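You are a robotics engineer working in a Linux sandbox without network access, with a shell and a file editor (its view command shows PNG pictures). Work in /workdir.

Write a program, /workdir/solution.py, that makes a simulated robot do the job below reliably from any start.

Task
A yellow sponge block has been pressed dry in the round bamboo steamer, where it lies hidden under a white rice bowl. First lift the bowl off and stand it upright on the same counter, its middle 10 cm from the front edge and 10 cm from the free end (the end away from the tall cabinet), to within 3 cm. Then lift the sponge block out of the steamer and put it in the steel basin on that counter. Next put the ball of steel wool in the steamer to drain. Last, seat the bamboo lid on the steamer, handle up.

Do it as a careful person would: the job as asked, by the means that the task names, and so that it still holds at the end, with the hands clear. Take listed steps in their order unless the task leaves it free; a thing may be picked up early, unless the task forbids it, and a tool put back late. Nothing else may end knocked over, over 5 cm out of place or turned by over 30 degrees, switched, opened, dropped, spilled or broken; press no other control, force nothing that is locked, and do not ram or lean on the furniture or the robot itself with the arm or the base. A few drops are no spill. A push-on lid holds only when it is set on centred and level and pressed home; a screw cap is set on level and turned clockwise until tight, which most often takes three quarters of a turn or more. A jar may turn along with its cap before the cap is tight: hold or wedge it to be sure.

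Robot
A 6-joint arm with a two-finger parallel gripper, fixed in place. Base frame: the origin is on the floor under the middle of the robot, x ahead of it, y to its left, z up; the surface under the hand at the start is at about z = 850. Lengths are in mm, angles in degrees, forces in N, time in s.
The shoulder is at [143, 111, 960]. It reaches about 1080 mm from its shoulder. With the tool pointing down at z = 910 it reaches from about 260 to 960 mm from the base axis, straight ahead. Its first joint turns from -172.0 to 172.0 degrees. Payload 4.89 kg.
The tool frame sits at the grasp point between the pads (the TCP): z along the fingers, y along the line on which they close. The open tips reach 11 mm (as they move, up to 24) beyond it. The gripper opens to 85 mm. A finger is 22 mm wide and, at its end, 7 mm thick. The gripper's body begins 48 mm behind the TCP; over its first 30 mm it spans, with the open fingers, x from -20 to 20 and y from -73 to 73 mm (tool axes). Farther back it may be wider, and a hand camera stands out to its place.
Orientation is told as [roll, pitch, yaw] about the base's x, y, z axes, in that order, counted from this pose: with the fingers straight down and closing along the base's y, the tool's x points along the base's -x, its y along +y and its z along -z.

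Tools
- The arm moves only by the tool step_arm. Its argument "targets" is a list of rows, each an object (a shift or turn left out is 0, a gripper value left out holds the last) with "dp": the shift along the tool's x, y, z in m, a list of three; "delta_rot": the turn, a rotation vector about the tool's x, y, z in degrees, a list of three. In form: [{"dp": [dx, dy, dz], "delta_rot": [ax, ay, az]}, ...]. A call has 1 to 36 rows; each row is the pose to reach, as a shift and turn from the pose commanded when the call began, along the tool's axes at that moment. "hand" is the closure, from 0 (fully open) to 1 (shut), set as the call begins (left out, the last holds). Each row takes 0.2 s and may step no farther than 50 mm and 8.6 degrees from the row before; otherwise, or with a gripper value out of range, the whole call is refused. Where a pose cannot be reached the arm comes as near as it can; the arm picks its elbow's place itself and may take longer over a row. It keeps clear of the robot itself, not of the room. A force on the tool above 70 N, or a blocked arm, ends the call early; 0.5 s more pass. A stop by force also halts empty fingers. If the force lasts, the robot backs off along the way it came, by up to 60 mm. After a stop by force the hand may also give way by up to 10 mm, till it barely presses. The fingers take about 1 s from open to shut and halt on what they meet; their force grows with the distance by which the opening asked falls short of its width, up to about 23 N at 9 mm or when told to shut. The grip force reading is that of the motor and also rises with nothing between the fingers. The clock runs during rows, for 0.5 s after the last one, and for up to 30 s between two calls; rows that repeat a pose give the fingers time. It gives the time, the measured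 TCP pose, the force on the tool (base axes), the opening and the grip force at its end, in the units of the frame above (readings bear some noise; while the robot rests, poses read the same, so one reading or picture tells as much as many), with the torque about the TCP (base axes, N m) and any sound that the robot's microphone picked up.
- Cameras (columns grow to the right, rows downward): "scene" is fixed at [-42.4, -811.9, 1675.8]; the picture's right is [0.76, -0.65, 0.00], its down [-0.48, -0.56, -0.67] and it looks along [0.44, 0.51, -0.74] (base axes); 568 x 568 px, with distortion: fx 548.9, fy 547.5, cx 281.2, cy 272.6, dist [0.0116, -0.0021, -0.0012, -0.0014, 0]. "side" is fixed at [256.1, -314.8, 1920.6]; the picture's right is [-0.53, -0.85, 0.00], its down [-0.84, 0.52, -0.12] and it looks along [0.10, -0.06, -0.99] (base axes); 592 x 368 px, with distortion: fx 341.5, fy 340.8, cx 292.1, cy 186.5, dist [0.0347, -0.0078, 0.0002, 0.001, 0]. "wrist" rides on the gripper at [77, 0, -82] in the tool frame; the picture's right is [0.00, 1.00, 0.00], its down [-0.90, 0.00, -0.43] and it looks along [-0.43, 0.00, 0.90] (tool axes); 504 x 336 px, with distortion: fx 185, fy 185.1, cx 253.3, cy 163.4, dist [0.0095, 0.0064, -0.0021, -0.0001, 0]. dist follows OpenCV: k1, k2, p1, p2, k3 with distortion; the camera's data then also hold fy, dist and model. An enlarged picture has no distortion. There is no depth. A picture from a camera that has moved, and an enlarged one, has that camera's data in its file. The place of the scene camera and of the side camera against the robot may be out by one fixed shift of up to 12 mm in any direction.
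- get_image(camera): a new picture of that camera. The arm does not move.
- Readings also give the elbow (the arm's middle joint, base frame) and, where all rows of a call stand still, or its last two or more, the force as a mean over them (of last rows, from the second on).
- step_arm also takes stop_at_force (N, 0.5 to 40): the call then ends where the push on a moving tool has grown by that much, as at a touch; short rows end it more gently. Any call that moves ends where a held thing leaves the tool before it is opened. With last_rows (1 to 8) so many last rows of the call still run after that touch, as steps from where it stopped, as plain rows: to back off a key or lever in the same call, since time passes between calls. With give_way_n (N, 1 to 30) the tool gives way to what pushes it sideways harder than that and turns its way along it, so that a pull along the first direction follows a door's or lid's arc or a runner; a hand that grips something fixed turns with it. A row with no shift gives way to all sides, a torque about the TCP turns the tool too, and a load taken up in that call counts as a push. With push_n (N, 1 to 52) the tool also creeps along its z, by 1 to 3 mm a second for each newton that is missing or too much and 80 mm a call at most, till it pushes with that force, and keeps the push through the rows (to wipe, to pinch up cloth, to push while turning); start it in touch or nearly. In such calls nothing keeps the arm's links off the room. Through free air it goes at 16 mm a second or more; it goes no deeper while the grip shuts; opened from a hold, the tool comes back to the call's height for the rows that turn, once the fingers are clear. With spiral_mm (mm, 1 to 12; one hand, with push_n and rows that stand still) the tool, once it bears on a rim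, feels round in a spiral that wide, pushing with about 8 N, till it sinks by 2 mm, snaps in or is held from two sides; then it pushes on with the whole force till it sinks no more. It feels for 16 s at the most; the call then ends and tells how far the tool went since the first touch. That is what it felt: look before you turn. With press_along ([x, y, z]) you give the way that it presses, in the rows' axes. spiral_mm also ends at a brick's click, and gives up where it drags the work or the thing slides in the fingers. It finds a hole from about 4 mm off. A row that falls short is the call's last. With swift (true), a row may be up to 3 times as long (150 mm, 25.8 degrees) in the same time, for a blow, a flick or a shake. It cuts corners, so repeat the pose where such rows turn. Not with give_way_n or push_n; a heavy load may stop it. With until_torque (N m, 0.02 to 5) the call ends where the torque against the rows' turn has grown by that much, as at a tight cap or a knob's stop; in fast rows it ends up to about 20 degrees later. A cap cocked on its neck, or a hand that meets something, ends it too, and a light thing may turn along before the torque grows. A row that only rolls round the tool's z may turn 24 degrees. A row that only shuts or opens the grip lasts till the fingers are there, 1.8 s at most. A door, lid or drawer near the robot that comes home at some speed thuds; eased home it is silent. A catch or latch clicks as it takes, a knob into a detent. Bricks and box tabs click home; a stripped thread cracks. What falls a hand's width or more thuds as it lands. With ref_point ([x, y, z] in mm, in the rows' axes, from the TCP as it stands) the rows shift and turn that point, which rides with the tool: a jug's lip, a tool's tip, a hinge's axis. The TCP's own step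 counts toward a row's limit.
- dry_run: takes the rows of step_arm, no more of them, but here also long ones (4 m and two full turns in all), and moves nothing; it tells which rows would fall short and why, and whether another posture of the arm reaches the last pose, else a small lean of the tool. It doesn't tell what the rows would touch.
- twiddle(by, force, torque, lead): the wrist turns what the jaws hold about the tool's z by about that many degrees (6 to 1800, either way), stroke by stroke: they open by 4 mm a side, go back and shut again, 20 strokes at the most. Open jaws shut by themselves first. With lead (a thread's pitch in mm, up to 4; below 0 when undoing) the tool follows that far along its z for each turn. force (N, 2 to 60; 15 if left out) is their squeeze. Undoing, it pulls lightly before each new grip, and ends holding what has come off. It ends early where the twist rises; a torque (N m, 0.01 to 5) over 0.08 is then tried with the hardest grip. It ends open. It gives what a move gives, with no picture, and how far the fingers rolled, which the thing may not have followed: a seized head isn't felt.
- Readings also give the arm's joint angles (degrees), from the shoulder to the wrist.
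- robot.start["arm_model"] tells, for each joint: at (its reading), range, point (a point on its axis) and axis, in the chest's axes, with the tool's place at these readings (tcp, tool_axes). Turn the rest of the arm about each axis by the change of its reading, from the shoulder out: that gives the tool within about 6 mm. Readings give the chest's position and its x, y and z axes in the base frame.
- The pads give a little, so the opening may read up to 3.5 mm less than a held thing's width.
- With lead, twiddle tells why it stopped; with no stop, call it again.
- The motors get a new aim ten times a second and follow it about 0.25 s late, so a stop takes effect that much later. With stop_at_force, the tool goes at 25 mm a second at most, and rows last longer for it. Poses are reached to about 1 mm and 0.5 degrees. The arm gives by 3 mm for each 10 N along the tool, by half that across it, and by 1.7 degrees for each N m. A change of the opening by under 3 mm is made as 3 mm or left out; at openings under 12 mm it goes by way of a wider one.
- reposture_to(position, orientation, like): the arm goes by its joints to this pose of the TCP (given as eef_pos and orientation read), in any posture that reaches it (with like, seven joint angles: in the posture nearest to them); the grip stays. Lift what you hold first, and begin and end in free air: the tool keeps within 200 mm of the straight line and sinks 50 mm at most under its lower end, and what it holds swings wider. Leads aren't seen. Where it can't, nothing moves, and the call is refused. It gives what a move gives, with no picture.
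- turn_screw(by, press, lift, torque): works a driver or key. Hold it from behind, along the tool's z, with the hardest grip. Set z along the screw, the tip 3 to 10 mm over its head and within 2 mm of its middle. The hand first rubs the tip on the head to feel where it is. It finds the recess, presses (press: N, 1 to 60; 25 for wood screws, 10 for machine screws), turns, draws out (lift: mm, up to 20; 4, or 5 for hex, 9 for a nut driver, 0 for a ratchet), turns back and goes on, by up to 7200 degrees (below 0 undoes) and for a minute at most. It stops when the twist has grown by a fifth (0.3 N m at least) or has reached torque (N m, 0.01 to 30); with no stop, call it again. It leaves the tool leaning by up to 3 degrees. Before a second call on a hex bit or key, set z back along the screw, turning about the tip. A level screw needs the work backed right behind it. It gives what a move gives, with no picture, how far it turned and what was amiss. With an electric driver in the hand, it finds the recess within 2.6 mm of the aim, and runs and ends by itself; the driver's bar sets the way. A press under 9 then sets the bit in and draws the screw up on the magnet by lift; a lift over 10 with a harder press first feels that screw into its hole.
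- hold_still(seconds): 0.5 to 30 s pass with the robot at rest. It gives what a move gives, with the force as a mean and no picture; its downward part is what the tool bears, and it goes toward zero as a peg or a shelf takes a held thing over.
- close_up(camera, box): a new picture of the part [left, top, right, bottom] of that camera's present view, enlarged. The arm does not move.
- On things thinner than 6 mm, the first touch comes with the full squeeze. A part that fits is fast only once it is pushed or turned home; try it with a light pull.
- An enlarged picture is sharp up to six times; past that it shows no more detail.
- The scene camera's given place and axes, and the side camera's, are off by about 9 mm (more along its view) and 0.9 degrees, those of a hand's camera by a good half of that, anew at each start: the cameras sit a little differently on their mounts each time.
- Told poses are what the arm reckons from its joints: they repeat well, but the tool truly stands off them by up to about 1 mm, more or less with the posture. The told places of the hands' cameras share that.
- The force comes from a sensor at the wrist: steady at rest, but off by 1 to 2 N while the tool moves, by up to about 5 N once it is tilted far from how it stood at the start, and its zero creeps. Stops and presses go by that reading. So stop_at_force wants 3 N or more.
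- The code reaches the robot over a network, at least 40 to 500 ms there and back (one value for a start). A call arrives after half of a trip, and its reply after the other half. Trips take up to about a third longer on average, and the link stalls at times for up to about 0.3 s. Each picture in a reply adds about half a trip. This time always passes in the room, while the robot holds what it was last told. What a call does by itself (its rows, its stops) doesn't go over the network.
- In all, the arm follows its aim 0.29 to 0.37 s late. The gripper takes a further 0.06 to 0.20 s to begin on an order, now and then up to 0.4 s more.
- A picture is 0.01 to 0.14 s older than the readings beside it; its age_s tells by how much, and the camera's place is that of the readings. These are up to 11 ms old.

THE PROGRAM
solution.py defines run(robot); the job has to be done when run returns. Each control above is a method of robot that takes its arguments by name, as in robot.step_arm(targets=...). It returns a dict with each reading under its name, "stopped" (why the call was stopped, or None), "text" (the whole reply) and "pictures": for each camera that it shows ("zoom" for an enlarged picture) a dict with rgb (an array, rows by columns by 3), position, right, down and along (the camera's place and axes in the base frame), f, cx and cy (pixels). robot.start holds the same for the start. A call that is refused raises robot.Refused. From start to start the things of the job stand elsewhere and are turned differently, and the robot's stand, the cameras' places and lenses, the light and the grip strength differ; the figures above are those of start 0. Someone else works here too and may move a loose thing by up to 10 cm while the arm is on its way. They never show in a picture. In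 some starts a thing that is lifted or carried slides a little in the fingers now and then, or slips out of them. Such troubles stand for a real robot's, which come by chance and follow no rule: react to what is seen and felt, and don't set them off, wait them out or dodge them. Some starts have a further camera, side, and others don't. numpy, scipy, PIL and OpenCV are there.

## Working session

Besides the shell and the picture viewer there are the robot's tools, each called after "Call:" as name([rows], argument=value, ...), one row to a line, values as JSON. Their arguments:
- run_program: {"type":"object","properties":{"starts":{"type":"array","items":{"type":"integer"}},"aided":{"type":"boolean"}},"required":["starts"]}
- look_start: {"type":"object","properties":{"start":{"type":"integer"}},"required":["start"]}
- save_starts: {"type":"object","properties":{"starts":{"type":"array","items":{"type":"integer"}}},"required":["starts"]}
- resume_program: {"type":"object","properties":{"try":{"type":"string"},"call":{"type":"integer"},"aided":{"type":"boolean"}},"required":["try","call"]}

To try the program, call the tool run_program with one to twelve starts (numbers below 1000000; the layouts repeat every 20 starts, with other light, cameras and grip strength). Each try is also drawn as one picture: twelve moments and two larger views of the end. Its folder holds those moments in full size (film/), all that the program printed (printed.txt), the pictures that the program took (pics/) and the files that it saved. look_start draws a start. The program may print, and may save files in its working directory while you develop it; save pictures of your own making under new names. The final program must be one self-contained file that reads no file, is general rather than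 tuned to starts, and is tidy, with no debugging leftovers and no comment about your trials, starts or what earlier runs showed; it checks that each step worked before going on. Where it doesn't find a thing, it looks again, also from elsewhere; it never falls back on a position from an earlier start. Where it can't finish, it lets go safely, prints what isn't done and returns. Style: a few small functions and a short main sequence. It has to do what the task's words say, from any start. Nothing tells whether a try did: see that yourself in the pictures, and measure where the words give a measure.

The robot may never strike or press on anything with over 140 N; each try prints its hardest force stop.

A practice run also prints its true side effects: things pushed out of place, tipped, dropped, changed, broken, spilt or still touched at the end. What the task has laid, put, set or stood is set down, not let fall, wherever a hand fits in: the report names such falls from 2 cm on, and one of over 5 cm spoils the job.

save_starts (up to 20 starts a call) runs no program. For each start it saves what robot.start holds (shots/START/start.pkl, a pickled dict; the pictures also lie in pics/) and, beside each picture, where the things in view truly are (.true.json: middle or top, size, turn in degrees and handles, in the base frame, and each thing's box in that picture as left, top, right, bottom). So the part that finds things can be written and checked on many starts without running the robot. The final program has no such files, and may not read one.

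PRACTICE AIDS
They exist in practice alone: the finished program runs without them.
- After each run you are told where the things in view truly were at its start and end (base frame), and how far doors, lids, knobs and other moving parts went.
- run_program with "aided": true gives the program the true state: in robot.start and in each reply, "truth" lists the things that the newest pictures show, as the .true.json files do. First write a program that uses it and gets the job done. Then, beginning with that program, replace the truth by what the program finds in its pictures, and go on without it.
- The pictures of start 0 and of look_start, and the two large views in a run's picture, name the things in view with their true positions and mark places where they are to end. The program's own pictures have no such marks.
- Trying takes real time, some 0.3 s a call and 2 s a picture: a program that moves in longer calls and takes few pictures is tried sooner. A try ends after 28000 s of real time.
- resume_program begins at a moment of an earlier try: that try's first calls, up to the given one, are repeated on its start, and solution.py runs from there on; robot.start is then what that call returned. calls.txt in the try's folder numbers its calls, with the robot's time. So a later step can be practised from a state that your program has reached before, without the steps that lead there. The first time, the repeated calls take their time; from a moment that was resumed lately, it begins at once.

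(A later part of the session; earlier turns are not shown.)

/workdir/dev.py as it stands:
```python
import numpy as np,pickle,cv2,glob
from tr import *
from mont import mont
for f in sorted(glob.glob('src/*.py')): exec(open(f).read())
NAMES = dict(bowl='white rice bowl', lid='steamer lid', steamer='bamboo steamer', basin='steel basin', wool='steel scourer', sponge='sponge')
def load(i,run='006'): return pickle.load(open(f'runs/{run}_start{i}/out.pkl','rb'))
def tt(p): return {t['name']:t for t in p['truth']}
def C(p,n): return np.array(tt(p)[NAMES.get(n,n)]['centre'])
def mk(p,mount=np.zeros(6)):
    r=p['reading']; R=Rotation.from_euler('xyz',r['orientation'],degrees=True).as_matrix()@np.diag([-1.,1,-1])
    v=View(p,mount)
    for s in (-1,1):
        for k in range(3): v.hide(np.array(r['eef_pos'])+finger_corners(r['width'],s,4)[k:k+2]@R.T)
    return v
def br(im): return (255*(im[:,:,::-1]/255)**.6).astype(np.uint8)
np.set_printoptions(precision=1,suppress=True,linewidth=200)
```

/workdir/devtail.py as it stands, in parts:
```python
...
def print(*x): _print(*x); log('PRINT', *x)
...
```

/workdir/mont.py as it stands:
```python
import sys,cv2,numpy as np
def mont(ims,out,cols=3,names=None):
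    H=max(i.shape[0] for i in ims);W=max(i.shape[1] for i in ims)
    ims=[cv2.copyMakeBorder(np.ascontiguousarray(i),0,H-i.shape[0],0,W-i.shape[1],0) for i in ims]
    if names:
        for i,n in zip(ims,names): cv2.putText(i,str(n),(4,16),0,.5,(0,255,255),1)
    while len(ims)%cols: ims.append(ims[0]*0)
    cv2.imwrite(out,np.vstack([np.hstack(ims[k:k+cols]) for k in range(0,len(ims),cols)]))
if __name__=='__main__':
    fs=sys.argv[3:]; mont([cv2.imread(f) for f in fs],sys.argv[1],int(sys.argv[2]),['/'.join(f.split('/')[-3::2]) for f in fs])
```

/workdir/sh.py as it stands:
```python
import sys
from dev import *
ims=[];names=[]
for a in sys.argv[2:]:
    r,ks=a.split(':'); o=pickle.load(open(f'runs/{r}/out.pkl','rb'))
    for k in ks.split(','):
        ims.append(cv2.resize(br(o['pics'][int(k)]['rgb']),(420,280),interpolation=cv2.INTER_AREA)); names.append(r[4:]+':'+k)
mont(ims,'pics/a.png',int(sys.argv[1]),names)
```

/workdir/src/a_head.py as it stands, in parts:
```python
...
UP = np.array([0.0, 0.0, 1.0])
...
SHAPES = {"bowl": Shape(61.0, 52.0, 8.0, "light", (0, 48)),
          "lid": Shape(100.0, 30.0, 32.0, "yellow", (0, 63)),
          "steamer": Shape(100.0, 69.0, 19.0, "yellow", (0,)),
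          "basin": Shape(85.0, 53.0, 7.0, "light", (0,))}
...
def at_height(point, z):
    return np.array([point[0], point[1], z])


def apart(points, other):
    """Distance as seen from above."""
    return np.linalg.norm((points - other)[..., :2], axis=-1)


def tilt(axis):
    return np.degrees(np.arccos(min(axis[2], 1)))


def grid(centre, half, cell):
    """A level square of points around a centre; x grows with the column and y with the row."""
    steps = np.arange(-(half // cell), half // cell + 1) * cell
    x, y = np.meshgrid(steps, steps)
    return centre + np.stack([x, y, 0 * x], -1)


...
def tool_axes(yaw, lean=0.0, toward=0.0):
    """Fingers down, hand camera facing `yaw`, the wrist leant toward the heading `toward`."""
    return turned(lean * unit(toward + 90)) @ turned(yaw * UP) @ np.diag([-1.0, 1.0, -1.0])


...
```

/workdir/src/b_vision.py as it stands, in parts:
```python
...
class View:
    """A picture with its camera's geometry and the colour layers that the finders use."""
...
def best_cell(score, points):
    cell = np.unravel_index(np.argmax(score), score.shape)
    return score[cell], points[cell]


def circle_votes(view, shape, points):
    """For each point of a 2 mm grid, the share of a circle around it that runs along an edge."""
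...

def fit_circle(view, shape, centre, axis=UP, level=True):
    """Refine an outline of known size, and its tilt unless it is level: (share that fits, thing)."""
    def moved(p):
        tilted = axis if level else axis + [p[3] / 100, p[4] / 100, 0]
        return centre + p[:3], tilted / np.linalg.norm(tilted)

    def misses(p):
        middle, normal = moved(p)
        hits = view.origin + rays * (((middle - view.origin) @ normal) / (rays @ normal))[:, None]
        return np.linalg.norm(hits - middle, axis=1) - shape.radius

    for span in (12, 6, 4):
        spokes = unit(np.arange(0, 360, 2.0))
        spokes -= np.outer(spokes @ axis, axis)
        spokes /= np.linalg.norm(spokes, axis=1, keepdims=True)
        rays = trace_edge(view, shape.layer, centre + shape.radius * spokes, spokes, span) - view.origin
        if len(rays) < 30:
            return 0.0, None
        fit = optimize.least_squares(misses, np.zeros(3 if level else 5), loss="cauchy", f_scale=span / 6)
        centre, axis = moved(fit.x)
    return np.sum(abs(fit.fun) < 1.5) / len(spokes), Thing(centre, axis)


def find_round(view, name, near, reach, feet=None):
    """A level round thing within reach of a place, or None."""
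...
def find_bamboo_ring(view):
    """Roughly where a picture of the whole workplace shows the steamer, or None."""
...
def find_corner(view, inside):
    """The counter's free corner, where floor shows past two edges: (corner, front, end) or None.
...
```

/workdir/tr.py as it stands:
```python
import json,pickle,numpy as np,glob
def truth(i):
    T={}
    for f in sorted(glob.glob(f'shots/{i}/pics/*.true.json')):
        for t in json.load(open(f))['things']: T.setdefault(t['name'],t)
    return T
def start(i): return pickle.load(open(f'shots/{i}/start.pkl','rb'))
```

```bash
cd /workdir && grep -h PIC runs/010_start35/log.txt | head -10 | tr '\n' ';'; echo; grep -h PIC runs/010_start39/log.txt | head -17| tr '\n' ';'; echo; python - <<'EOF'
from dev import *
for i in (35,39):
    o=load(i,'010')
    for k,p in enumerate(o['pics'][:16]):
        if p['where']==['survey'] and p['rgb'].shape[0]!=336 : print(i,k,'scene',find_bamboo_ring(View(p)),C(p,'steamer'))
        elif p['where']==['survey']: print(i,k,'wrist',find_bamboo_ring(mk(p)), find_corner(mk(p,o['mount']),C(o['pics'][0],'steamer')))
        elif 'calibrate' in p['where']:
            r=find_round(mk(p),'steamer',C(o['pics'][0],'steamer'),140,(-12,-4,4,12)); print(i,k,'cal',r and r.centre)
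EOF
python sh.py 3 010_start39:0,1,2,5,6,7 010_start35:0,1,2
```

```text
1 PIC 0 scene survey;3 PIC 1 wrist survey/calibrate;5 PIC 2 wrist survey/calibrate;7 PIC 3 wrist survey;9 PIC 4 wrist survey/calibrate;11 PIC 5 wrist survey/calibrate;13 PIC 6 wrist survey/calibrate;15 PIC 7 wrist survey/calibrate;17 PIC 8 wrist survey;19 PIC 9 wrist search;
1 PIC 0 scene survey;3 PIC 1 wrist survey/calibrate;5 PIC 2 wrist survey/calibrate;7 PIC 3 wrist survey;9 PIC 4 wrist survey/calibrate;11 PIC 5 wrist survey/calibrate;12 PIC 6 scene survey;14 PIC 7 wrist survey/calibrate;16 PIC 8 wrist survey/calibrate;18 PIC 9 wrist survey/calibrate;20 PIC 10 wrist survey;22 PIC 11 wrist survey/calibrate;24 PIC 12 wrist survey/calibrate;26 PIC 13 wrist survey/calibrate;28 PIC 14 wrist survey/calibrate;30 PIC 15 wrist survey;32 PIC 16 wrist search;
35 0 scene [ 425. -305.  905.] [ 452. -269.  886.]
35 1 cal [ 443.6 -267.9  919.9]
35 2 cal [ 448.8 -273.9  920.5]
35 3 wrist [ 455. -275.  905.] (array([ 108.9, -404.8,  850. ]), np.float64(135.41688984442325), np.float64(225.41688984442325))
35 4 cal [ 444.2 -268.8  919.9]
35 5 cal [ 449.3 -274.   920.2]
35 6 cal [ 444.8 -268.5  920. ]
35 7 cal [ 448.7 -263.1  920.2]
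35 8 wrist [ 450. -275.  905.] (array([ 113.6, -408.2,  850. ]), np.float64(134.89088888343426), np.float64(224.89088888343426))
39 0 scene [ 380. -370.  905.] [ 378. -378.  886.]
39 1 cal [ 373.4 -381.8  925.6]
39 2 cal None
39 3 wrist [ 375. -380.  905.] None
39 4 cal [ 373.2 -382.   925.6]
39 5 cal [ 381.3 -384.3  925.1]
39 6 scene [ 385. -370.  905.] [ 378. -378.  886.]
39 7 cal [ 373.4 -382.   925.5]
39 8 cal None
39 9 cal [ 372.3 -382.6  925.3]
39 10 wrist [ 385. -390.  905.] (array([  70.8, -504.6,  850. ]), np.float64(135.07809124169978), np.float64(225.07809124169978))
39 11 cal [ 373.1 -382.1  925.2]
39 12 cal None
39 13 cal [ 372.2 -382.6  925. ]
39 14 cal [ 372.  -372.9  925.3]
39 15 wrist [ 380. -385.  905.] (array([  81.4, -515.3,  850. ]), np.float64(135.06554986154396), np.float64(225.06554986154396))
```

View /workdir/pics/a.png

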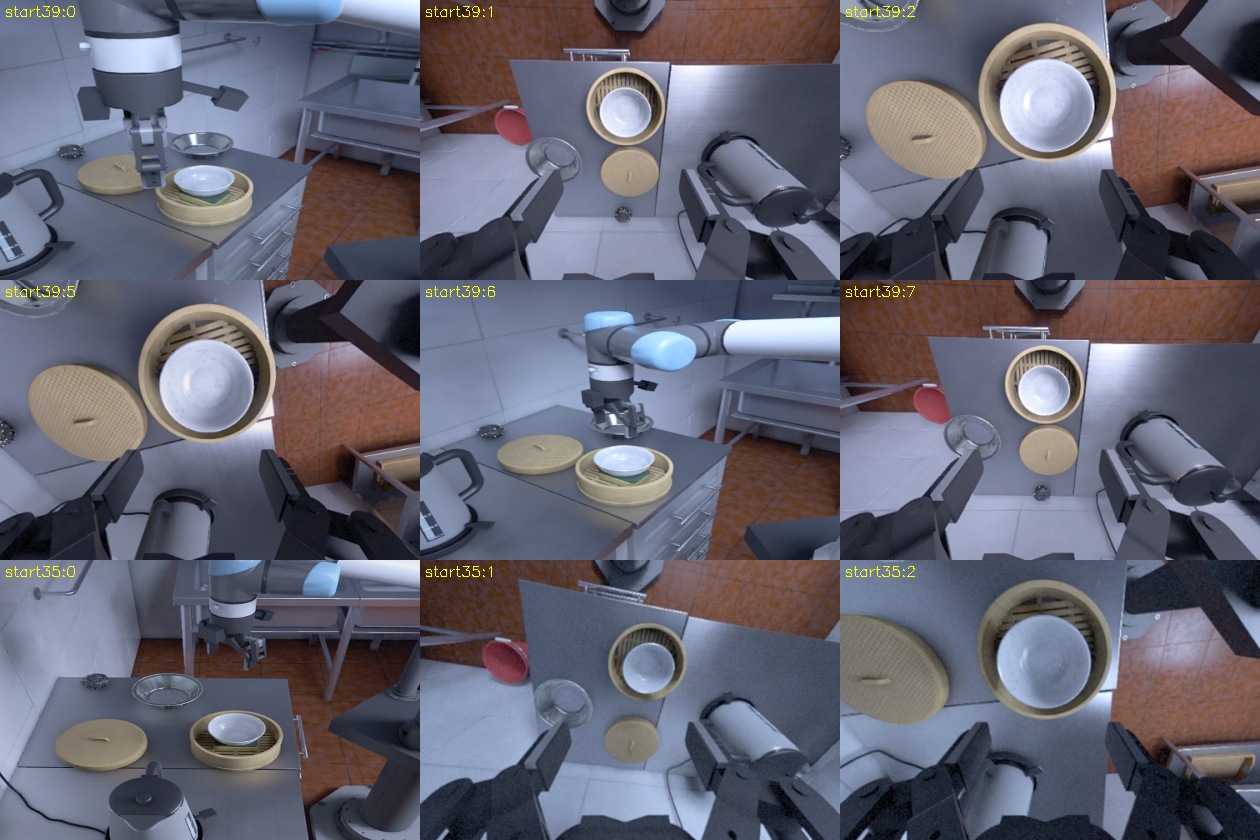

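```bash
cd /workdir && python - <<'EOF'
def sub(f,a,b):
    s=open(f).read(); assert s.count(a)==1,(f,a,s.count(a)); open(f,'w').write(s.replace(a,b))
V='/workdir/src/b_vision.py'
sub(V,'def fit_circle(view, shape, centre, axis=UP, level=True):','def fit_circle(view, shape, centre, axis=UP, level=True, spans=(6, 4, 4)):')
sub(V,'    for span in (12, 6, 4):','    for span in spans:')
EOF
python - <<'EOF'
from dev import *
o=load(39,'010'); p=o['pics'][2]; v=mk(p); sh=SHAPES['steamer']
for foot in (-12,-4,4,12):
    pts=grid(at_height(o['pics'][1]['reading']['eef_pos'],919+foot),248,2); s,c=best_cell(circle_votes(v,sh,pts),pts); print(foot,round(s,2),c,fit_circle(v,sh,c))
def pose(p):
    r=p['reading']; return np.array(r['eef_pos']),Rotation.from_euler('xyz',r['orientation'],degrees=True).as_matrix()@tool_axes(0)
for d in sorted(glob.glob('runs/0[01][089]_*')):
    o=pickle.load(open(d+'/out.pkl','rb')); out=[]
    for p in o['pics']:
        if p['where'][:2]==['stand_bowl','in_hand']:
            v=mk(p,o['mount']); P,R=pose(p); c0=P+R@[0,54.5,18.7]
            for sp in ((3,3,3),(6,4,4),(12,6,4)):
                s,t=fit_circle(v,SHAPES['bowl'],c0,UP,False,sp); out.append(f"{s:.2f}/{apart(t.centre,C(p,'bowl')):4.1f}/{tilt(t.axis)-tt(p)[NAMES['bowl']]['tilt']:4.1f}" if t else 'None')
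            out.append('|')
    print(d[9:],*out)
EOF
```

```text
-12 0.96 [ 385.9 -381.4  907. ] (0.0, None)
-4 0.96 [ 385.9 -387.4  915. ] (np.float64(0.9), Thing(centre=array([ 381.5, -384.2,  925.3]), axis=array([0., 0., 1.]), angle=0.0))
4 0.93 [ 381.9 -387.4  923. ] (np.float64(0.8888888888888888), Thing(centre=array([ 381.5, -384.2,  925.3]), axis=array([0., 0., 1.]), angle=0.0))
12 0.84 [ 379.9 -385.4  931. ] (np.float64(0.8888888888888888), Thing(centre=array([ 381.5, -384.2,  925.3]), axis=array([0., 0., 1.]), angle=0.0))
start0 0.48/ 1.8/ 0.5 0.48/ 1.7/ 0.6 0.48/ 1.7/ 0.6 | 0.54/ 1.0/-0.7 0.54/ 1.0/-0.7 0.54/ 1.0/-0.6 |
start1 0.52/ 1.9/ 0.4 0.51/ 2.0/ 0.4 0.52/ 2.0/ 0.4 | 0.52/ 2.0/ 0.3 0.51/ 2.1/ 0.3 0.51/ 2.1/ 0.3 |
start2 0.51/ 1.3/ 0.3 0.49/ 1.3/ 0.4 0.49/ 1.3/ 0.3 | 0.51/ 0.7/ 0.4 0.49/ 0.9/ 0.4 0.49/ 0.7/ 0.3 |
start3 0.57/ 3.5/ 1.0 0.56/ 3.4/ 1.0 0.56/ 3.5/ 1.0 | 0.55/ 4.5/-0.6 0.54/ 4.4/-0.6 0.55/ 3.8/-0.6 |
start10 0.42/ 1.3/-0.9 0.40/ 1.1/-0.8 0.40/ 1.1/-0.8 | 0.42/ 0.7/-0.5 0.40/ 0.6/-0.3 0.40/ 0.6/-0.3 |
start11 0.52/ 0.3/ 1.2 0.51/ 0.5/ 1.3 0.51/ 0.3/ 1.2 | 0.52/ 0.2/ 1.3 0.50/ 0.2/ 1.3 0.50/ 0.2/ 1.2 |
start12 0.40/ 3.9/ 1.3 0.39/ 2.3/ 2.1 0.39/ 3.1/ 2.4 | 0.38/ 0.7/-1.6 0.38/ 0.9/-1.5 0.38/ 4.2/-0.4 |
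start13 0.48/ 7.0/ 2.5 0.48/ 7.3/ 2.6 0.47/ 7.4/ 2.6 | 0.49/ 7.0/-1.9 0.50/ 6.9/-1.8 0.50/ 7.2/-1.9 |
start14 0.52/ 1.4/-0.2 0.51/ 1.5/-0.2 0.51/ 1.5/-0.2 | 0.52/ 1.9/-0.1 0.52/ 1.5/-0.0 0.52/ 2.0/-0.2 |
start19 0.53/ 2.1/ 1.1 0.52/ 2.1/ 1.1 0.52/ 2.2/ 1.1 | 0.52/ 1.0/-0.8 0.51/ 1.1/-0.7 0.51/ 1.1/-0.7 |
start4 0.44/ 2.8/ 1.3 0.43/ 2.8/ 1.3 0.42/ 2.6/ 1.3 | 0.48/ 1.5/-0.4 0.47/ 1.5/-0.3 0.47/ 1.5/-0.4 |
start5 0.52/ 1.1/ 0.9 0.51/ 1.2/ 0.9 0.51/ 1.5/ 0.8 | 0.52/ 1.1/ 0.3 0.51/ 1.2/ 0.3 0.51/ 1.2/ 0.3 |
start6 0.55/ 1.6/ 0.8 0.55/ 1.5/ 0.8 0.55/ 1.4/ 0.8 | 0.56/ 2.2/ 0.9 0.56/ 2.2/ 0.9 0.56/ 2.2/ 0.9 |
start7 0.50/ 0.1/ 0.7 0.49/ 0.0/ 0.7 0.49/ 0.5/ 0.6 | 0.49/ 0.6/ 0.7 0.48/ 0.7/ 0.7 0.48/ 0.9/ 0.6 |
start8 0.56/ 2.1/ 0.4 0.57/ 2.3/ 0.5 0.56/ 2.3/ 0.5 | 0.57/ 2.3/-0.5 0.57/ 2.9/-0.5 0.56/ 2.3/-0.6 |
start9 0.50/ 2.4/ 0.4 0.49/ 2.0/ 0.6 0.49/ 2.0/ 0.5 | 0.51/ 1.6/ 0.4 0.49/ 1.7/ 0.4 0.48/ 1.5/ 0.5 |
start34 0.53/ 0.1/ 0.5 0.53/ 0.2/ 0.6 0.53/ 0.5/ 0.7 | 0.53/ 0.5/-0.1 0.54/ 0.5/-0.1 0.54/ 0.5/-0.1 |
start35 0.47/ 2.3/ 0.0 0.47/ 2.3/ 0.1 0.46/ 2.2/ 0.1 | 0.48/ 2.0/ 0.0 0.47/ 1.9/ 0.1 0.47/ 1.9/ 0.1 |
start36 0.53/ 2.3/ 0.4 0.51/ 2.4/ 0.3 0.51/ 2.5/ 0.3 | 0.52/ 0.9/-0.7 0.51/ 0.8/-0.8 0.50/14.7/ 2.1 |
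start37 0.44/ 1.2/ 0.8 0.43/ 1.1/ 0.9 0.43/ 1.1/ 0.8 | 0.44/ 1.1/ 0.8 0.42/ 1.1/ 0.9 0.42/ 0.8/ 1.0 |
start38 0.46/ 1.5/ 1.3 0.43/ 1.5/ 1.3 0.43/12.1/ 2.0 | 0.48/ 2.5/ 0.8 0.47/ 2.5/ 0.7 0.47/ 2.5/ 0.8 |
start39 0.56/ 2.0/ 0.9 0.55/ 1.9/ 0.9 0.55/ 2.0/ 0.9 | 0.54/ 0.8/-0.8 0.53/ 0.8/-0.8 0.53/ 0.9/-0.8 |
start40 0.49/ 1.6/ 0.6 0.49/ 1.5/ 0.6 0.49/ 1.5/ 0.6 | 0.49/ 1.6/ 0.9 0.48/ 1.6/ 0.9 0.48/ 1.5/ 0.8 |
start41 0.51/ 0.7/-0.5 0.49/ 0.4/-0.4 0.49/ 0.6/-0.4 | 0.51/ 1.0/ 1.0 0.50/ 1.0/ 1.0 0.49/ 1.0/ 1.1 |
start42 0.51/ 2.9/ 0.6 0.51/ 2.9/ 0.6 0.51/ 3.1/ 0.5 | 0.51/ 2.0/ 0.6 0.52/ 2.1/ 0.6 0.51/ 2.0/ 0.6 |
start43 0.52/ 1.3/ 1.0 0.50/ 1.3/ 1.0 0.49/13.1/ 1.9 | 0.53/ 1.9/ 0.8 0.51/ 1.9/ 0.8 0.49/14.7/-1.5 |
start44 0.52/ 1.0/ 0.5 0.49/ 1.1/ 0.5 0.43/22.1/ 1.7 | 0.51/ 0.4/ 0.0 0.50/ 0.4/ 0.2 0.50/ 0.3/ 0.0 |
start45 0.54/ 1.1/ 0.8 0.53/ 1.2/ 0.8 0.53/ 1.3/ 0.8 | 0.54/ 1.1/ 0.8 0.53/ 1.1/ 0.9 0.53/ 1.2/ 0.8 |
```

```bash
cd /workdir && ls && cat src/a_head.py src/b_vision.py
```

```text
M.pkl
build.sh
dev.py
devtail.py
g.py
lg.sh
mont.py
motion.py
old
pics
runs
sh.py
shots
show.py
solution.py
src
start0
tr.py
vis0.py
"""Bowl off the steamer, sponge into the basin, steel wool into the steamer, lid on.

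Lengths are in mm and angles in degrees, in the base frame unless said otherwise.
"""
from collections import namedtuple
from functools import partial
from itertools import product

import cv2
import numpy as np
from scipy import ndimage, optimize, signal
from scipy.spatial.transform import Rotation

UP = np.array([0.0, 0.0, 1.0])
COUNTER_Z, COUNTER_DEPTH, COUNTER_WIDTH = 850.0, 600.0, 430.0
HOVER_Z, HIGH_Z = 1070.0, 1230.0
ARM_ROOT, ARM_REACH, HAND_LENGTH = np.array([60.0, 0.0, 960.0]), 900.0, 242.0
ATTEMPTS = 5

# Round things: the outline's radius and height, the height of the surface that carries what is
# put in or on them, the picture layer that shows them, and how far over the counter they may stand.
Shape = namedtuple("Shape", "radius height floor layer feet")
SHAPES = {"bowl": Shape(61.0, 52.0, 8.0, "light", (0, 48)),
          "lid": Shape(100.0, 30.0, 32.0, "yellow", (0, 63)),
          "steamer": Shape(100.0, 69.0, 19.0, "yellow", (0,)),
          "basin": Shape(85.0, 53.0, 7.0, "light", (0,))}
SPONGE_HEIGHT, WOOL_HEIGHT, WOOL_RADIUS = 29.0, 31.0, 35.0
BOWL_LEAN = 21.0

# The openings before and in the grip, the TCP's height over the thing's centre, and in carrying.
Grip = namedtuple("Grip", "opening closed height carry_z")
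GRIPS = {"bowl": Grip(40, 0, -2, 1000), "sponge": Grip(80, 42, 25, 990),
         "wool": Grip(85, 33, 26, 985), "lid": Grip(38, 0, 36, 1012)}

# The centre is that of a round thing's outline, or of a soft thing's underside.
Thing = namedtuple("Thing", "centre axis angle", defaults=(UP, 0.0))


class Trouble(Exception):
    """A step did not go as planned."""


# ---------------------------------------------------------------- geometry

def unit(angle):
    """Level unit vectors with these headings."""
    a = np.radians(angle)
    return np.stack([np.cos(a), np.sin(a), np.zeros_like(a)], -1)


def heading(vector):
    return np.degrees(np.arctan2(vector[1], vector[0]))


def at_height(point, z):
    return np.array([point[0], point[1], z])


def apart(points, other):
    """Distance as seen from above."""
    return np.linalg.norm((points - other)[..., :2], axis=-1)


def tilt(axis):
    return np.degrees(np.arccos(min(axis[2], 1)))


def grid(centre, half, cell):
    """A level square of points around a centre; x grows with the column and y with the row."""
    steps = np.arange(-(half // cell), half // cell + 1) * cell
    x, y = np.meshgrid(steps, steps)
    return centre + np.stack([x, y, 0 * x], -1)


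def turned(vector):
    return Rotation.from_rotvec(vector, degrees=True).as_matrix()


def turn_between(axes, other):
    """The rotation vector, in the first axes, that leads to the other."""
    return Rotation.from_matrix(axes.T @ other).as_rotvec(degrees=True)


def tool_axes(yaw, lean=0.0, toward=0.0):
    """Fingers down, hand camera facing `yaw`, the wrist leant toward the heading `toward`."""
    return turned(lean * unit(toward + 90)) @ turned(yaw * UP) @ np.diag([-1.0, 1.0, -1.0])


def within_reach(place, axes):
    """The place itself, or the nearest one at its height that the arm reaches."""
    wrist = place - HAND_LENGTH * axes[:, 2] - ARM_ROOT
    return place - max(apart(wrist, 0) - np.sqrt(ARM_REACH ** 2 - wrist[2] ** 2), 0) * unit(heading(wrist))


def finger_corners(width, side, margin=0.0):
    """Corners of one finger and its links in the tool frame, in four sections from tip to root."""
    half = width / 2
    tip = np.sqrt(57 ** 2 - (half - 6) ** 2) - 33
    sections = [(11, half, half + 7, tip + margin), (11, half, half + 13, tip - 36),
                (20, half / 2, half + 31, tip - 52), (20, 0, max(half + 31, 60), -78)]
    return np.array([[(sx * (x + margin), side * y, z) for sx in (-1, 1) for y in (inner - margin, outer + margin)]
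                     for x, inner, outer, z in sections])


def hand_outline(width):
    """Points on the fingers, the camera, the gripper's body and the wrist, in the tool frame."""
    fingers = [finger_corners(width, side) for side in (-1, 1)]
    boxes = [*product((60, 80, 100), (-25, 0, 25), (-65, -100)), *product([-65], (-35, 35), (-80, -130))]
    wrist = [60 * unit(np.arange(0, 360, 20.0)) + z * UP for z in (-130, -400)]
    return np.vstack([np.linspace(f[:-1], f[1:], 8).reshape(-1, 3) for f in fingers] + [boxes] + wrist)


# ---------------------------------------------------------------- seeing

class View:
    """A picture with its camera's geometry and the colour layers that the finders use."""

    def __init__(self, picture, mount=np.zeros(6)):
        self.picture = picture
        self.origin, self.axes = camera_pose(picture, mount)
        rgb = picture["rgb"].astype(np.float32) + 4
        tint = np.log(cv2.GaussianBlur(rgb, (0, 0), 1.0))
        tint -= tint[..., 1:2]
        lit = tint[rgb[..., 1] > np.percentile(rgb[..., 1], 30)]
        grey = np.median(lit[lit[:, 2] >= np.median(lit[:, 2])], axis=0)
        rgb /= np.exp(grey) * np.median(rgb[..., 1])
        red, warm = (tint - grey)[..., 0], (grey - tint)[..., 2]
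        self.layers = {
            "light": rgb.mean(-1),
            "plain": rgb @ np.float32([-1, 1, 1]),
            "yellow": 3 * rgb @ np.float32([-0.25, 1, -0.75]),
            "bamboo": (warm > 0.25) & (red > 0) & (red < 0.42),
            "floor": red > 0.45,
            "green": (red < -0.25) & (warm > 0.2),
            "foam": (red < 0.42) & (warm > 0.95),
            "clear": np.ones(red.shape, np.uint8)}

    def project(self, points):
        local = (points - self.origin) @ self.axes
        x, y = (np.clip(local[..., i] / np.maximum(local[..., 2], 1e-3), -20, 20) for i in (0, 1))
        k1, k2, p1, p2 = self.picture.get("dist", np.zeros(4))[:4]
        r2 = np.minimum(x * x + y * y, 4)
        gain = 1 + k1 * r2 + k2 * r2 * r2
        x, y = x * gain + 2 * p1 * x * y + p2 * (r2 + 2 * x * x), y * gain + 2 * p2 * x * y + p1 * (r2 + 2 * y * y)
        f = self.picture["f"]
        return np.stack([self.picture["cx"] + f * x, self.picture["cy"] + self.picture.get("fy", f) * y], -1)

    def sample(self, layer, points):
        """The layer's values where these points (rows x columns x 3) appear."""
        border = cv2.BORDER_CONSTANT if layer == "clear" else cv2.BORDER_REPLICATE
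        return cv2.remap(np.float32(self.layers[layer]), np.float32(self.project(points)), None,
                         cv2.INTER_LINEAR, borderMode=border)

    def hide(self, corners):
        """Leave out the part of the picture that a body with these corners covers."""
        outline = cv2.convexHull(np.int32(self.project(corners).reshape(-1, 2)))
        cv2.fillConvexPoly(self.layers["clear"], outline, 0)


def camera_pose(picture, mount):
    """The camera's place and axes, corrected by a shift and turn in its own frame."""
    told = np.column_stack([picture["right"], picture["down"], picture["along"]])
    return picture["position"] + told @ mount[:3], told @ turned(mount[3:])


def disc_mean(image, inner, outer):
    """Mean over a ring (radii in cells) around every cell."""
    r = apart(grid(np.zeros(3), outer, 1), 0)
    ring = (r >= inner) & (r <= outer)
    return signal.fftconvolve(image, ring / ring.sum(), "same")


def best_cell(score, points):
    cell = np.unravel_index(np.argmax(score), score.shape)
    return score[cell], points[cell]


def circle_votes(view, shape, points):
    """For each point of a 2 mm grid, the share of a circle around it that runs along an edge."""
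    plan = view.sample(shape.layer, points)
    slope = ndimage.gaussian_filter(plan, 1, (0, 1)) + 1j * ndimage.gaussian_filter(plan, 1, (1, 0))
    edges = slope ** 2 / (abs(slope) ** 2 + 0.012 ** 2) * view.sample("clear", points)
    offset = grid(np.zeros(3), shape.radius + 8, 2) @ [1, 1j, 0]
    ring = np.exp(-((abs(offset) - shape.radius) / 2.5) ** 2)
    return signal.fftconvolve(edges, ring * np.exp(-2j * np.angle(offset)) / ring.sum(), "same").real


def trace_edge(view, layer, points, outward, span):
    """Move each point, by up to `span` along `outward`, onto the steepest fall of the layer."""
    steps = np.arange(-span - 2, span + 2.1, 0.25)
    lines = points[:, None] + steps[:, None] * outward[..., None, :]
    fall = -ndimage.gaussian_filter1d(view.sample(layer, lines), 3, order=1, mode="nearest")
    peak = fall.argmax(1)
    good = (view.sample("clear", lines).min(1) > 0.9) & (abs(steps[peak]) < span)
    good &= fall.max(1) > 0.25 * np.median(fall.max(1))
    return lines[np.arange(len(lines)), peak][good]


def fit_circle(view, shape, centre, axis=UP, level=True, spans=(6, 4, 4)):
    """Refine an outline of known size, and its tilt unless it is level: (share that fits, thing)."""
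    def moved(p):
        tilted = axis if level else axis + [p[3] / 100, p[4] / 100, 0]
        return centre + p[:3], tilted / np.linalg.norm(tilted)

    def misses(p):
        middle, normal = moved(p)
        hits = view.origin + rays * (((middle - view.origin) @ normal) / (rays @ normal))[:, None]
        return np.linalg.norm(hits - middle, axis=1) - shape.radius

    for span in spans:
        spokes = unit(np.arange(0, 360, 2.0))
        spokes -= np.outer(spokes @ axis, axis)
        spokes /= np.linalg.norm(spokes, axis=1, keepdims=True)
        rays = trace_edge(view, shape.layer, centre + shape.radius * spokes, spokes, span) - view.origin
        if len(rays) < 30:
            return 0.0, None
        fit = optimize.least_squares(misses, np.zeros(3 if level else 5), loss="cauchy", f_scale=span / 6)
        centre, axis = moved(fit.x)
    return np.sum(abs(fit.fun) < 1.5) / len(spokes), Thing(centre, axis)


def find_round(view, name, near, reach, feet=None):
    """A level round thing within reach of a place, or None."""
    shape, found = SHAPES[name], []
    for foot in feet or shape.feet:
        points = grid(at_height(near, COUNTER_Z + foot + shape.height), reach + shape.radius + 8, 2)
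        found.append(best_cell(circle_votes(view, shape, points) * (apart(points, near) <= reach), points))
    votes, centre = max(found, key=lambda pair: pair[0])
    if votes < 0.45:
        return None
    if name == "basin":  # its mirror images would mislead the fit
        return Thing(centre)
    share, thing = fit_circle(view, shape, centre)
    return thing if share > 0.35 and abs(thing.centre[2] - centre[2]) < 12 else None


def find_bamboo_ring(view):
    """Roughly where a picture of the whole workplace shows the steamer, or None."""
    points = grid((COUNTER_Z + 55) * UP, 1000, 5)
    bamboo = view.sample("bamboo", points) * view.sample("clear", points)
    ring = disc_mean(bamboo, 16, 20) - disc_mean(bamboo, 25, 29)
    score, place = best_cell(ring * (1 - disc_mean(bamboo, 0, 8)), points)
    return place if score > 0.25 else None


def find_handle(view, lid):
    """The heading of the lid's handle, which shows as a light ridge between shadows."""
    def ridge(angle):
        along, across = np.meshgrid(np.arange(-15, 15.1, 1.0), np.arange(-11, 11.1, 0.5))
        points = lid.centre + 18 * lid.axis + along[..., None] * unit(angle) + across[..., None] * unit(angle + 90)
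        profile = np.log(view.sample("light", points)).mean(1)
        return np.convolve(profile, np.repeat([-1, 0, 1, 0, -1], [6, 4, 12, 4, 6]), "valid").max()

    angles = np.arange(0.0, 180.0, 2.0)
    return angles[ndimage.gaussian_filter1d([ridge(a) for a in angles], 2, mode="wrap").argmax()]


def find_sponge(view, near, reach):
    """The sponge, lying at the height of `near`, with the heading of its long side; or None."""
    points = grid(near + SPONGE_HEIGHT * UP, reach + 60, 1)
    for layers in (["green"], ["green", "foam"]):
        mask = sum(view.sample(layer, points) for layer in layers) * view.sample("clear", points) > 0.5
        labels, count = ndimage.label(ndimage.binary_opening(mask, iterations=3))
        if count:
            blob = points[labels == np.bincount(labels[labels > 0]).argmax()]
            middle, (length, width), angle = cv2.minAreaRect(np.float32(blob[:, :2]))
            if length < width:
                length, width, angle = width, length, angle + 90
            if 70 < length < 115 and 45 < width < 80 and len(blob) > 0.7 * length * width:
                return Thing(at_height(middle, near[2]), UP, angle)
    return None


def find_wool(view, near, reach, allowed):
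    """The steel wool, a round patch that is rough in every direction, at the height of `near`; or None."""
    points = grid(near + 0.55 * WOOL_HEIGHT * UP, reach + 60, 1.5)
    plan = np.log(view.sample("light", points))
    plan -= ndimage.gaussian_filter(plan, 4)
    gx, gy = ndimage.gaussian_filter(plan, 0.8, (0, 1)), ndimage.gaussian_filter(plan, 0.8, (1, 0))
    xx, xy, yy = (ndimage.gaussian_filter(g, 2.5) for g in (gx * gx, gx * gy, gy * gy))
    rough = np.sqrt(np.maximum(xx + yy - np.hypot(xx - yy, 2 * xy), 0))
    usable = view.sample("clear", points) * (1 - view.sample("bamboo", points))
    rough = np.log(np.minimum(rough, 0.12) * usable + 0.015)
    cells = WOOL_RADIUS / 1.5
    inner, outer = disc_mean(rough, 0, cells), disc_mean(rough, cells + 7, cells + 14)
    score = (inner - outer) * allowed(points) * (apart(points, near) <= reach)
    contrast, middle = best_cell(score, points)
    if contrast < 0.62:
        return None
    patch = rough > (inner + outer).flat[score.argmax()] / 2
    for _ in range(3):
        middle = points[patch & (apart(points, middle) < WOOL_RADIUS + 14)].mean(0)
    return Thing(at_height(middle, near[2]))


def find_corner(view, inside):
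    """The counter's free corner, where floor shows past two edges: (corner, front, end) or None.

    `front` and `end` are the headings out over the edge that faces the robot and over the free end.
    """
    def guess(front, turn):
        points = at_height(inside, COUNTER_Z) + u[..., None] * unit(front) + v[..., None] * unit(front + turn)
        floor = view.sample("floor", points) * view.sample("clear", points)
        score = (np.minimum(u, v) > 30) & (np.maximum(u, v) < 460)
        for across in (0, 1):
            step = np.roll(floor, -2, across) - np.roll(floor, 2, across)
            score = score * np.maximum(ndimage.uniform_filter1d(step, 61, 1 - across, origin=30), 0)
        return *best_cell(score, points), front, turn

    def misses(p):
        return np.concatenate([(edge - corner - [p[0], p[1], 0]) @ unit(front + out + p[2])
                               for out, edge in edges.items()])

    u, v = np.meshgrid(*2 * [np.arange(-150, 480, 3.0)])
    guesses = [guess(*pair) for pair in product(heading(-inside) + np.arange(-70, 71, 3), (-90, 90))]
    score, corner, front, turn = max(guesses, key=lambda found: found[0])
    if score < 0.3:
        return None
    back = np.arange(8, 240, 3.0)[:, None]
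    for span in (12, 6):
        edges = {out: trace_edge(view, "plain", corner - back * unit(front + turn - out), unit(front + out), span)
                 for out in (0, turn)}
        if min(map(len, edges.values())) < 20:
            return None
        fit = optimize.least_squares(misses, np.zeros(3), loss="cauchy")
        corner, front = corner + [*fit.x[:2], 0], front + fit.x[2]
    return corner, front, front + turn


def fit_mount(sightings):
    """How the hand camera sits, from (view, centre) of the steamer's rim all round; None if they disagree."""
    rim = at_height(sightings[0][1], COUNTER_Z + SHAPES["steamer"].height)

    def misses(p):
        errors = []
        for view, centre in sightings:
            origin, axes = camera_pose(view.picture, p[:6])
            seen = origin + (1 + p[8] / 100) * axes @ ((centre - view.origin) @ view.axes)
            errors.append((seen - rim - [p[6], p[7], 0]) / [0.5, 0.5, 1.5])
        return np.concatenate([*errors, p[:3] / 6, p[3:6] / 0.4, p[8:] / 0.4])

    fit = optimize.least_squares(misses, np.zeros(9))
    return fit.x[:6] if np.abs(fit.fun[:3 * len(sightings)]).max() < 2 else None
```

```bash
cd /workdir && cat src/c_hand.py src/d_find.py
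```

```text
# ---------------------------------------------------------------- the hand and the workplace

class Hand:
    """The gripper with its camera and its newest readings."""

    def __init__(self, robot):
        self.robot, self.mount = robot, np.zeros(6)
        self.taken_at = None  # the pose in which the present load was gripped
        self.note(robot.start)

    def note(self, reading):
        self.place, self.width, self.squeeze = np.array(reading["eef_pos"]), reading["width"], reading["finger_force"]
        self.axes = Rotation.from_euler("xyz", reading["orientation"], degrees=True).as_matrix() @ tool_axes(0)

    def holds(self):
        return self.width > 2 and self.squeeze > 1.5

    def move(self, place, axes=None, step=30, **options):
        """Go smoothly and straight to a pose; True if a touch ended the move."""
        shift = (place - self.place) @ self.axes
        turn = turn_between(self.axes, self.axes if axes is None else axes)
        count = int(np.clip(max(np.linalg.norm(shift) / step, np.linalg.norm(turn) / 5.4) + 1, 2, 35))
        times = np.minimum(np.arange(1, count + 2) / count, 1)
        rows = [{"dp": (share * shift / 1000).tolist(), "delta_rot": (share * turn).tolist()}
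                for share in times ** 2 * (3 - 2 * times)]
        reading = self.robot.step_arm(targets=rows, **options)
        self.note(reading)
        if "as was asked" in (reading["stopped"] or ""):
            return True
        if reading["stopped"] or np.linalg.norm(place - self.place) > 15:
            raise Trouble(reading["stopped"] or "the arm fell short")
        if self.taken_at and not self.holds():
            raise Trouble("the fingers are empty")
        return False

    def rise(self, z):
        """Go up to a height: straight at first, then drawing in if the arm's reach asks for it."""
        place = within_reach(at_height(self.place, z), self.axes)
        if apart(place, self.place) > 1:
            self.move(at_height(self.place, min(z, self.place[2] + 55, max(self.place[2], 980))), step=15)
        self.move(place, step=15)

    def travel(self, place, axes):
        """Go to a lookout, or as near to it as the arm reaches, over the top of everything."""
        if self.place[2] < HOVER_Z - 30:
            self.rise(HOVER_Z)
        self.move(within_reach(place, axes), axes)

    def feel(self, place):
        """Move slowly toward a place; True if a touch ended the move."""
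        return self.move(place, step=3, stop_at_force=4)

    def grip(self, width):
        self.note(self.robot.step_arm(targets=4 * [{"dp": [0, 0, 0]}], hand=1 - width / 85))

    def look(self):
        view = View(self.robot.get_image(camera="wrist")["pictures"]["wrist"], self.mount)
        for side, section in product((-1, 1), range(3)):
            view.hide(self.place + finger_corners(self.width, side, 4)[section:section + 2] @ self.axes.T)
        return view


class Site:
    """The counter, and where the things on it were last seen."""

    def __init__(self, corner, front, end):
        self.corner, self.front, self.end, self.things = corner, front, end, {}
        self.facing = front + 180

    def point(self, from_front, from_end):
        return self.corner - from_front * unit(self.front) - from_end * unit(self.end)

    def room_behind(self, points):
        """Distance to the wall at the back of the counter."""
        return COUNTER_DEPTH - (self.corner - points) @ unit(self.front)

    def covers(self, points):
        from_end = (self.corner - points) @ unit(self.end)
        return (abs(self.room_behind(points) - COUNTER_DEPTH / 2) < COUNTER_DEPTH / 2 - 15) & (abs(from_end - 260) < 250)

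    def rounds(self, but=None):
        return [(name, shape, self.things[name].centre) for name, shape in SHAPES.items()
                if name in self.things and name != but]

    def ground(self, point):
        """The place under a point on which a small thing would lie."""
        floors = [shape.floor for _, shape, centre in self.rounds() if apart(point, centre) < shape.radius - 10]
        return at_height(point, COUNTER_Z + max(floors, default=0))

    def clearance(self, name, place, axes):
        """The least room that the wall, the other things and the arm's reach leave a hand in this pose."""
        points = place + hand_outline(GRIPS[name].opening) @ axes.T
        gaps = [self.room_behind(points), [ARM_REACH + 25 - np.linalg.norm(place - HAND_LENGTH * axes[:, 2] - ARM_ROOT)]]
        for other, shape, centre in self.rounds(but=name):
            beside = apart(points, centre) - shape.radius
            if apart(place, centre) < shape.radius and other != "lid":
                beside = abs(beside + 4.5) - 4.5
            gaps.append(np.maximum(beside, points[:, 2] - centre[2] - (12 if other == "lid" else 2)))
        return np.concatenate(gaps).min()


# ---------------------------------------------------------------- finding

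def room_views(hand):
    """Views of the workplace, from one place after another."""
    bearing = heading(hand.place)
    for swing in (0, -35, 35, 0):
        yield View(hand.robot.get_image(camera="scene")["pictures"]["scene"])
        hand.travel(at_height(400 * unit(bearing + swing), HIGH_Z), tool_axes(bearing + swing))
        yield hand.look()


def calibrate(hand, near):
    """Look at the steamer from several sides to learn how the hand camera sits; the rim's centre or None."""
    bearing, sightings, hand.mount = heading(near), [], np.zeros(6)
    for swing, ahead, z in ((0, -30, HIGH_Z), (75, 25, HOVER_Z), (0, 25, HOVER_Z), (-75, 25, HOVER_Z)):
        hand.travel(at_height(near + ahead * unit(bearing + swing), z), tool_axes(bearing + swing))
        view = hand.look()
        rim = find_round(view, "steamer", near, 140, feet=(-12, -4, 4, 12))
        if not rim:
            return None
        near = rim.centre
        sightings.append((view, near))
    mount = fit_mount(sightings)
    if mount is None:
        return None
    hand.mount = mount
    return near


def survey(hand):
    """Find the steamer, and from there the counter that it stands on."""
    for view in room_views(hand):
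        rough = find_bamboo_ring(view)
        steamer = None if rough is None else calibrate(hand, rough)
        if steamer is None:
            continue
        for aside in (0, -100, 100):
            bearing = heading(steamer)
            hand.travel(at_height(steamer - 30 * unit(bearing) + aside * unit(bearing + 90), HIGH_Z), tool_axes(bearing))
            corner = find_corner(hand.look(), steamer)
            if corner:
                site = Site(*corner)
                site.things["steamer"] = Thing(steamer)
                return site
    raise Trouble("the steamer and the counter's corner were not found")


def sight(view, site, name, near, reach):
    """Look in a view for a thing within reach of a place, and remember where it is."""
    if name in SHAPES:
        thing = find_round(view, name, near, reach)
        if thing and name == "lid":
            thing = thing._replace(angle=find_handle(view, thing))
    else:
        find = find_sponge if name == "sponge" else partial(find_wool, allowed=site.covers)
        thing = find(view, site.ground(near), reach)
        if thing and abs(site.ground(thing.centre)[2] - thing.centre[2]) > 3:
            thing = find(view, site.ground(thing.centre), 40)
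    if thing:
        site.things[name] = thing
    return thing


def hover(hand, site, point, z):
    """Look down from over a point, or from as near to it as the wall allows."""
    spot = at_height(point, z) + max(140 - site.room_behind(point), 0) * unit(site.front)
    hand.travel(spot, tool_axes(site.facing))
    return hand.look()


def search(hand, site, name):
    """Look over the whole counter for a thing, from one place after another."""
    for lookout in ((300, 200), (120, 150), (400, 80), (400, 300), (150, 300)):
        view = hover(hand, site, site.point(*lookout), HIGH_Z)
        middle = site.point(COUNTER_DEPTH / 2, COUNTER_WIDTH / 2)
        for other in SHAPES:
            if other != name and other not in site.things:
                sight(view, site, other, middle, 380)
        if sight(view, site, name, middle, 380):
            return
    raise Trouble(f"the {name} was not found")


def locate(hand, site, name):
    """Hover over a thing and see where it is now."""
    for _ in range(ATTEMPTS):
        if name not in site.things:
            search(hand, site, name)
        last = site.things.pop(name).centre
        view = hover(hand, site, last, HOVER_Z)
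        for other, shape, centre in site.rounds():
            if apart(centre, hand.place) < shape.radius + 110:
                sight(view, site, other, centre, 110)
        thing = sight(view, site, name, last, 130)
        if thing and apart(thing.centre, last) < 40:
            return thing
    raise Trouble(f"the {name} was not seen clearly")
```

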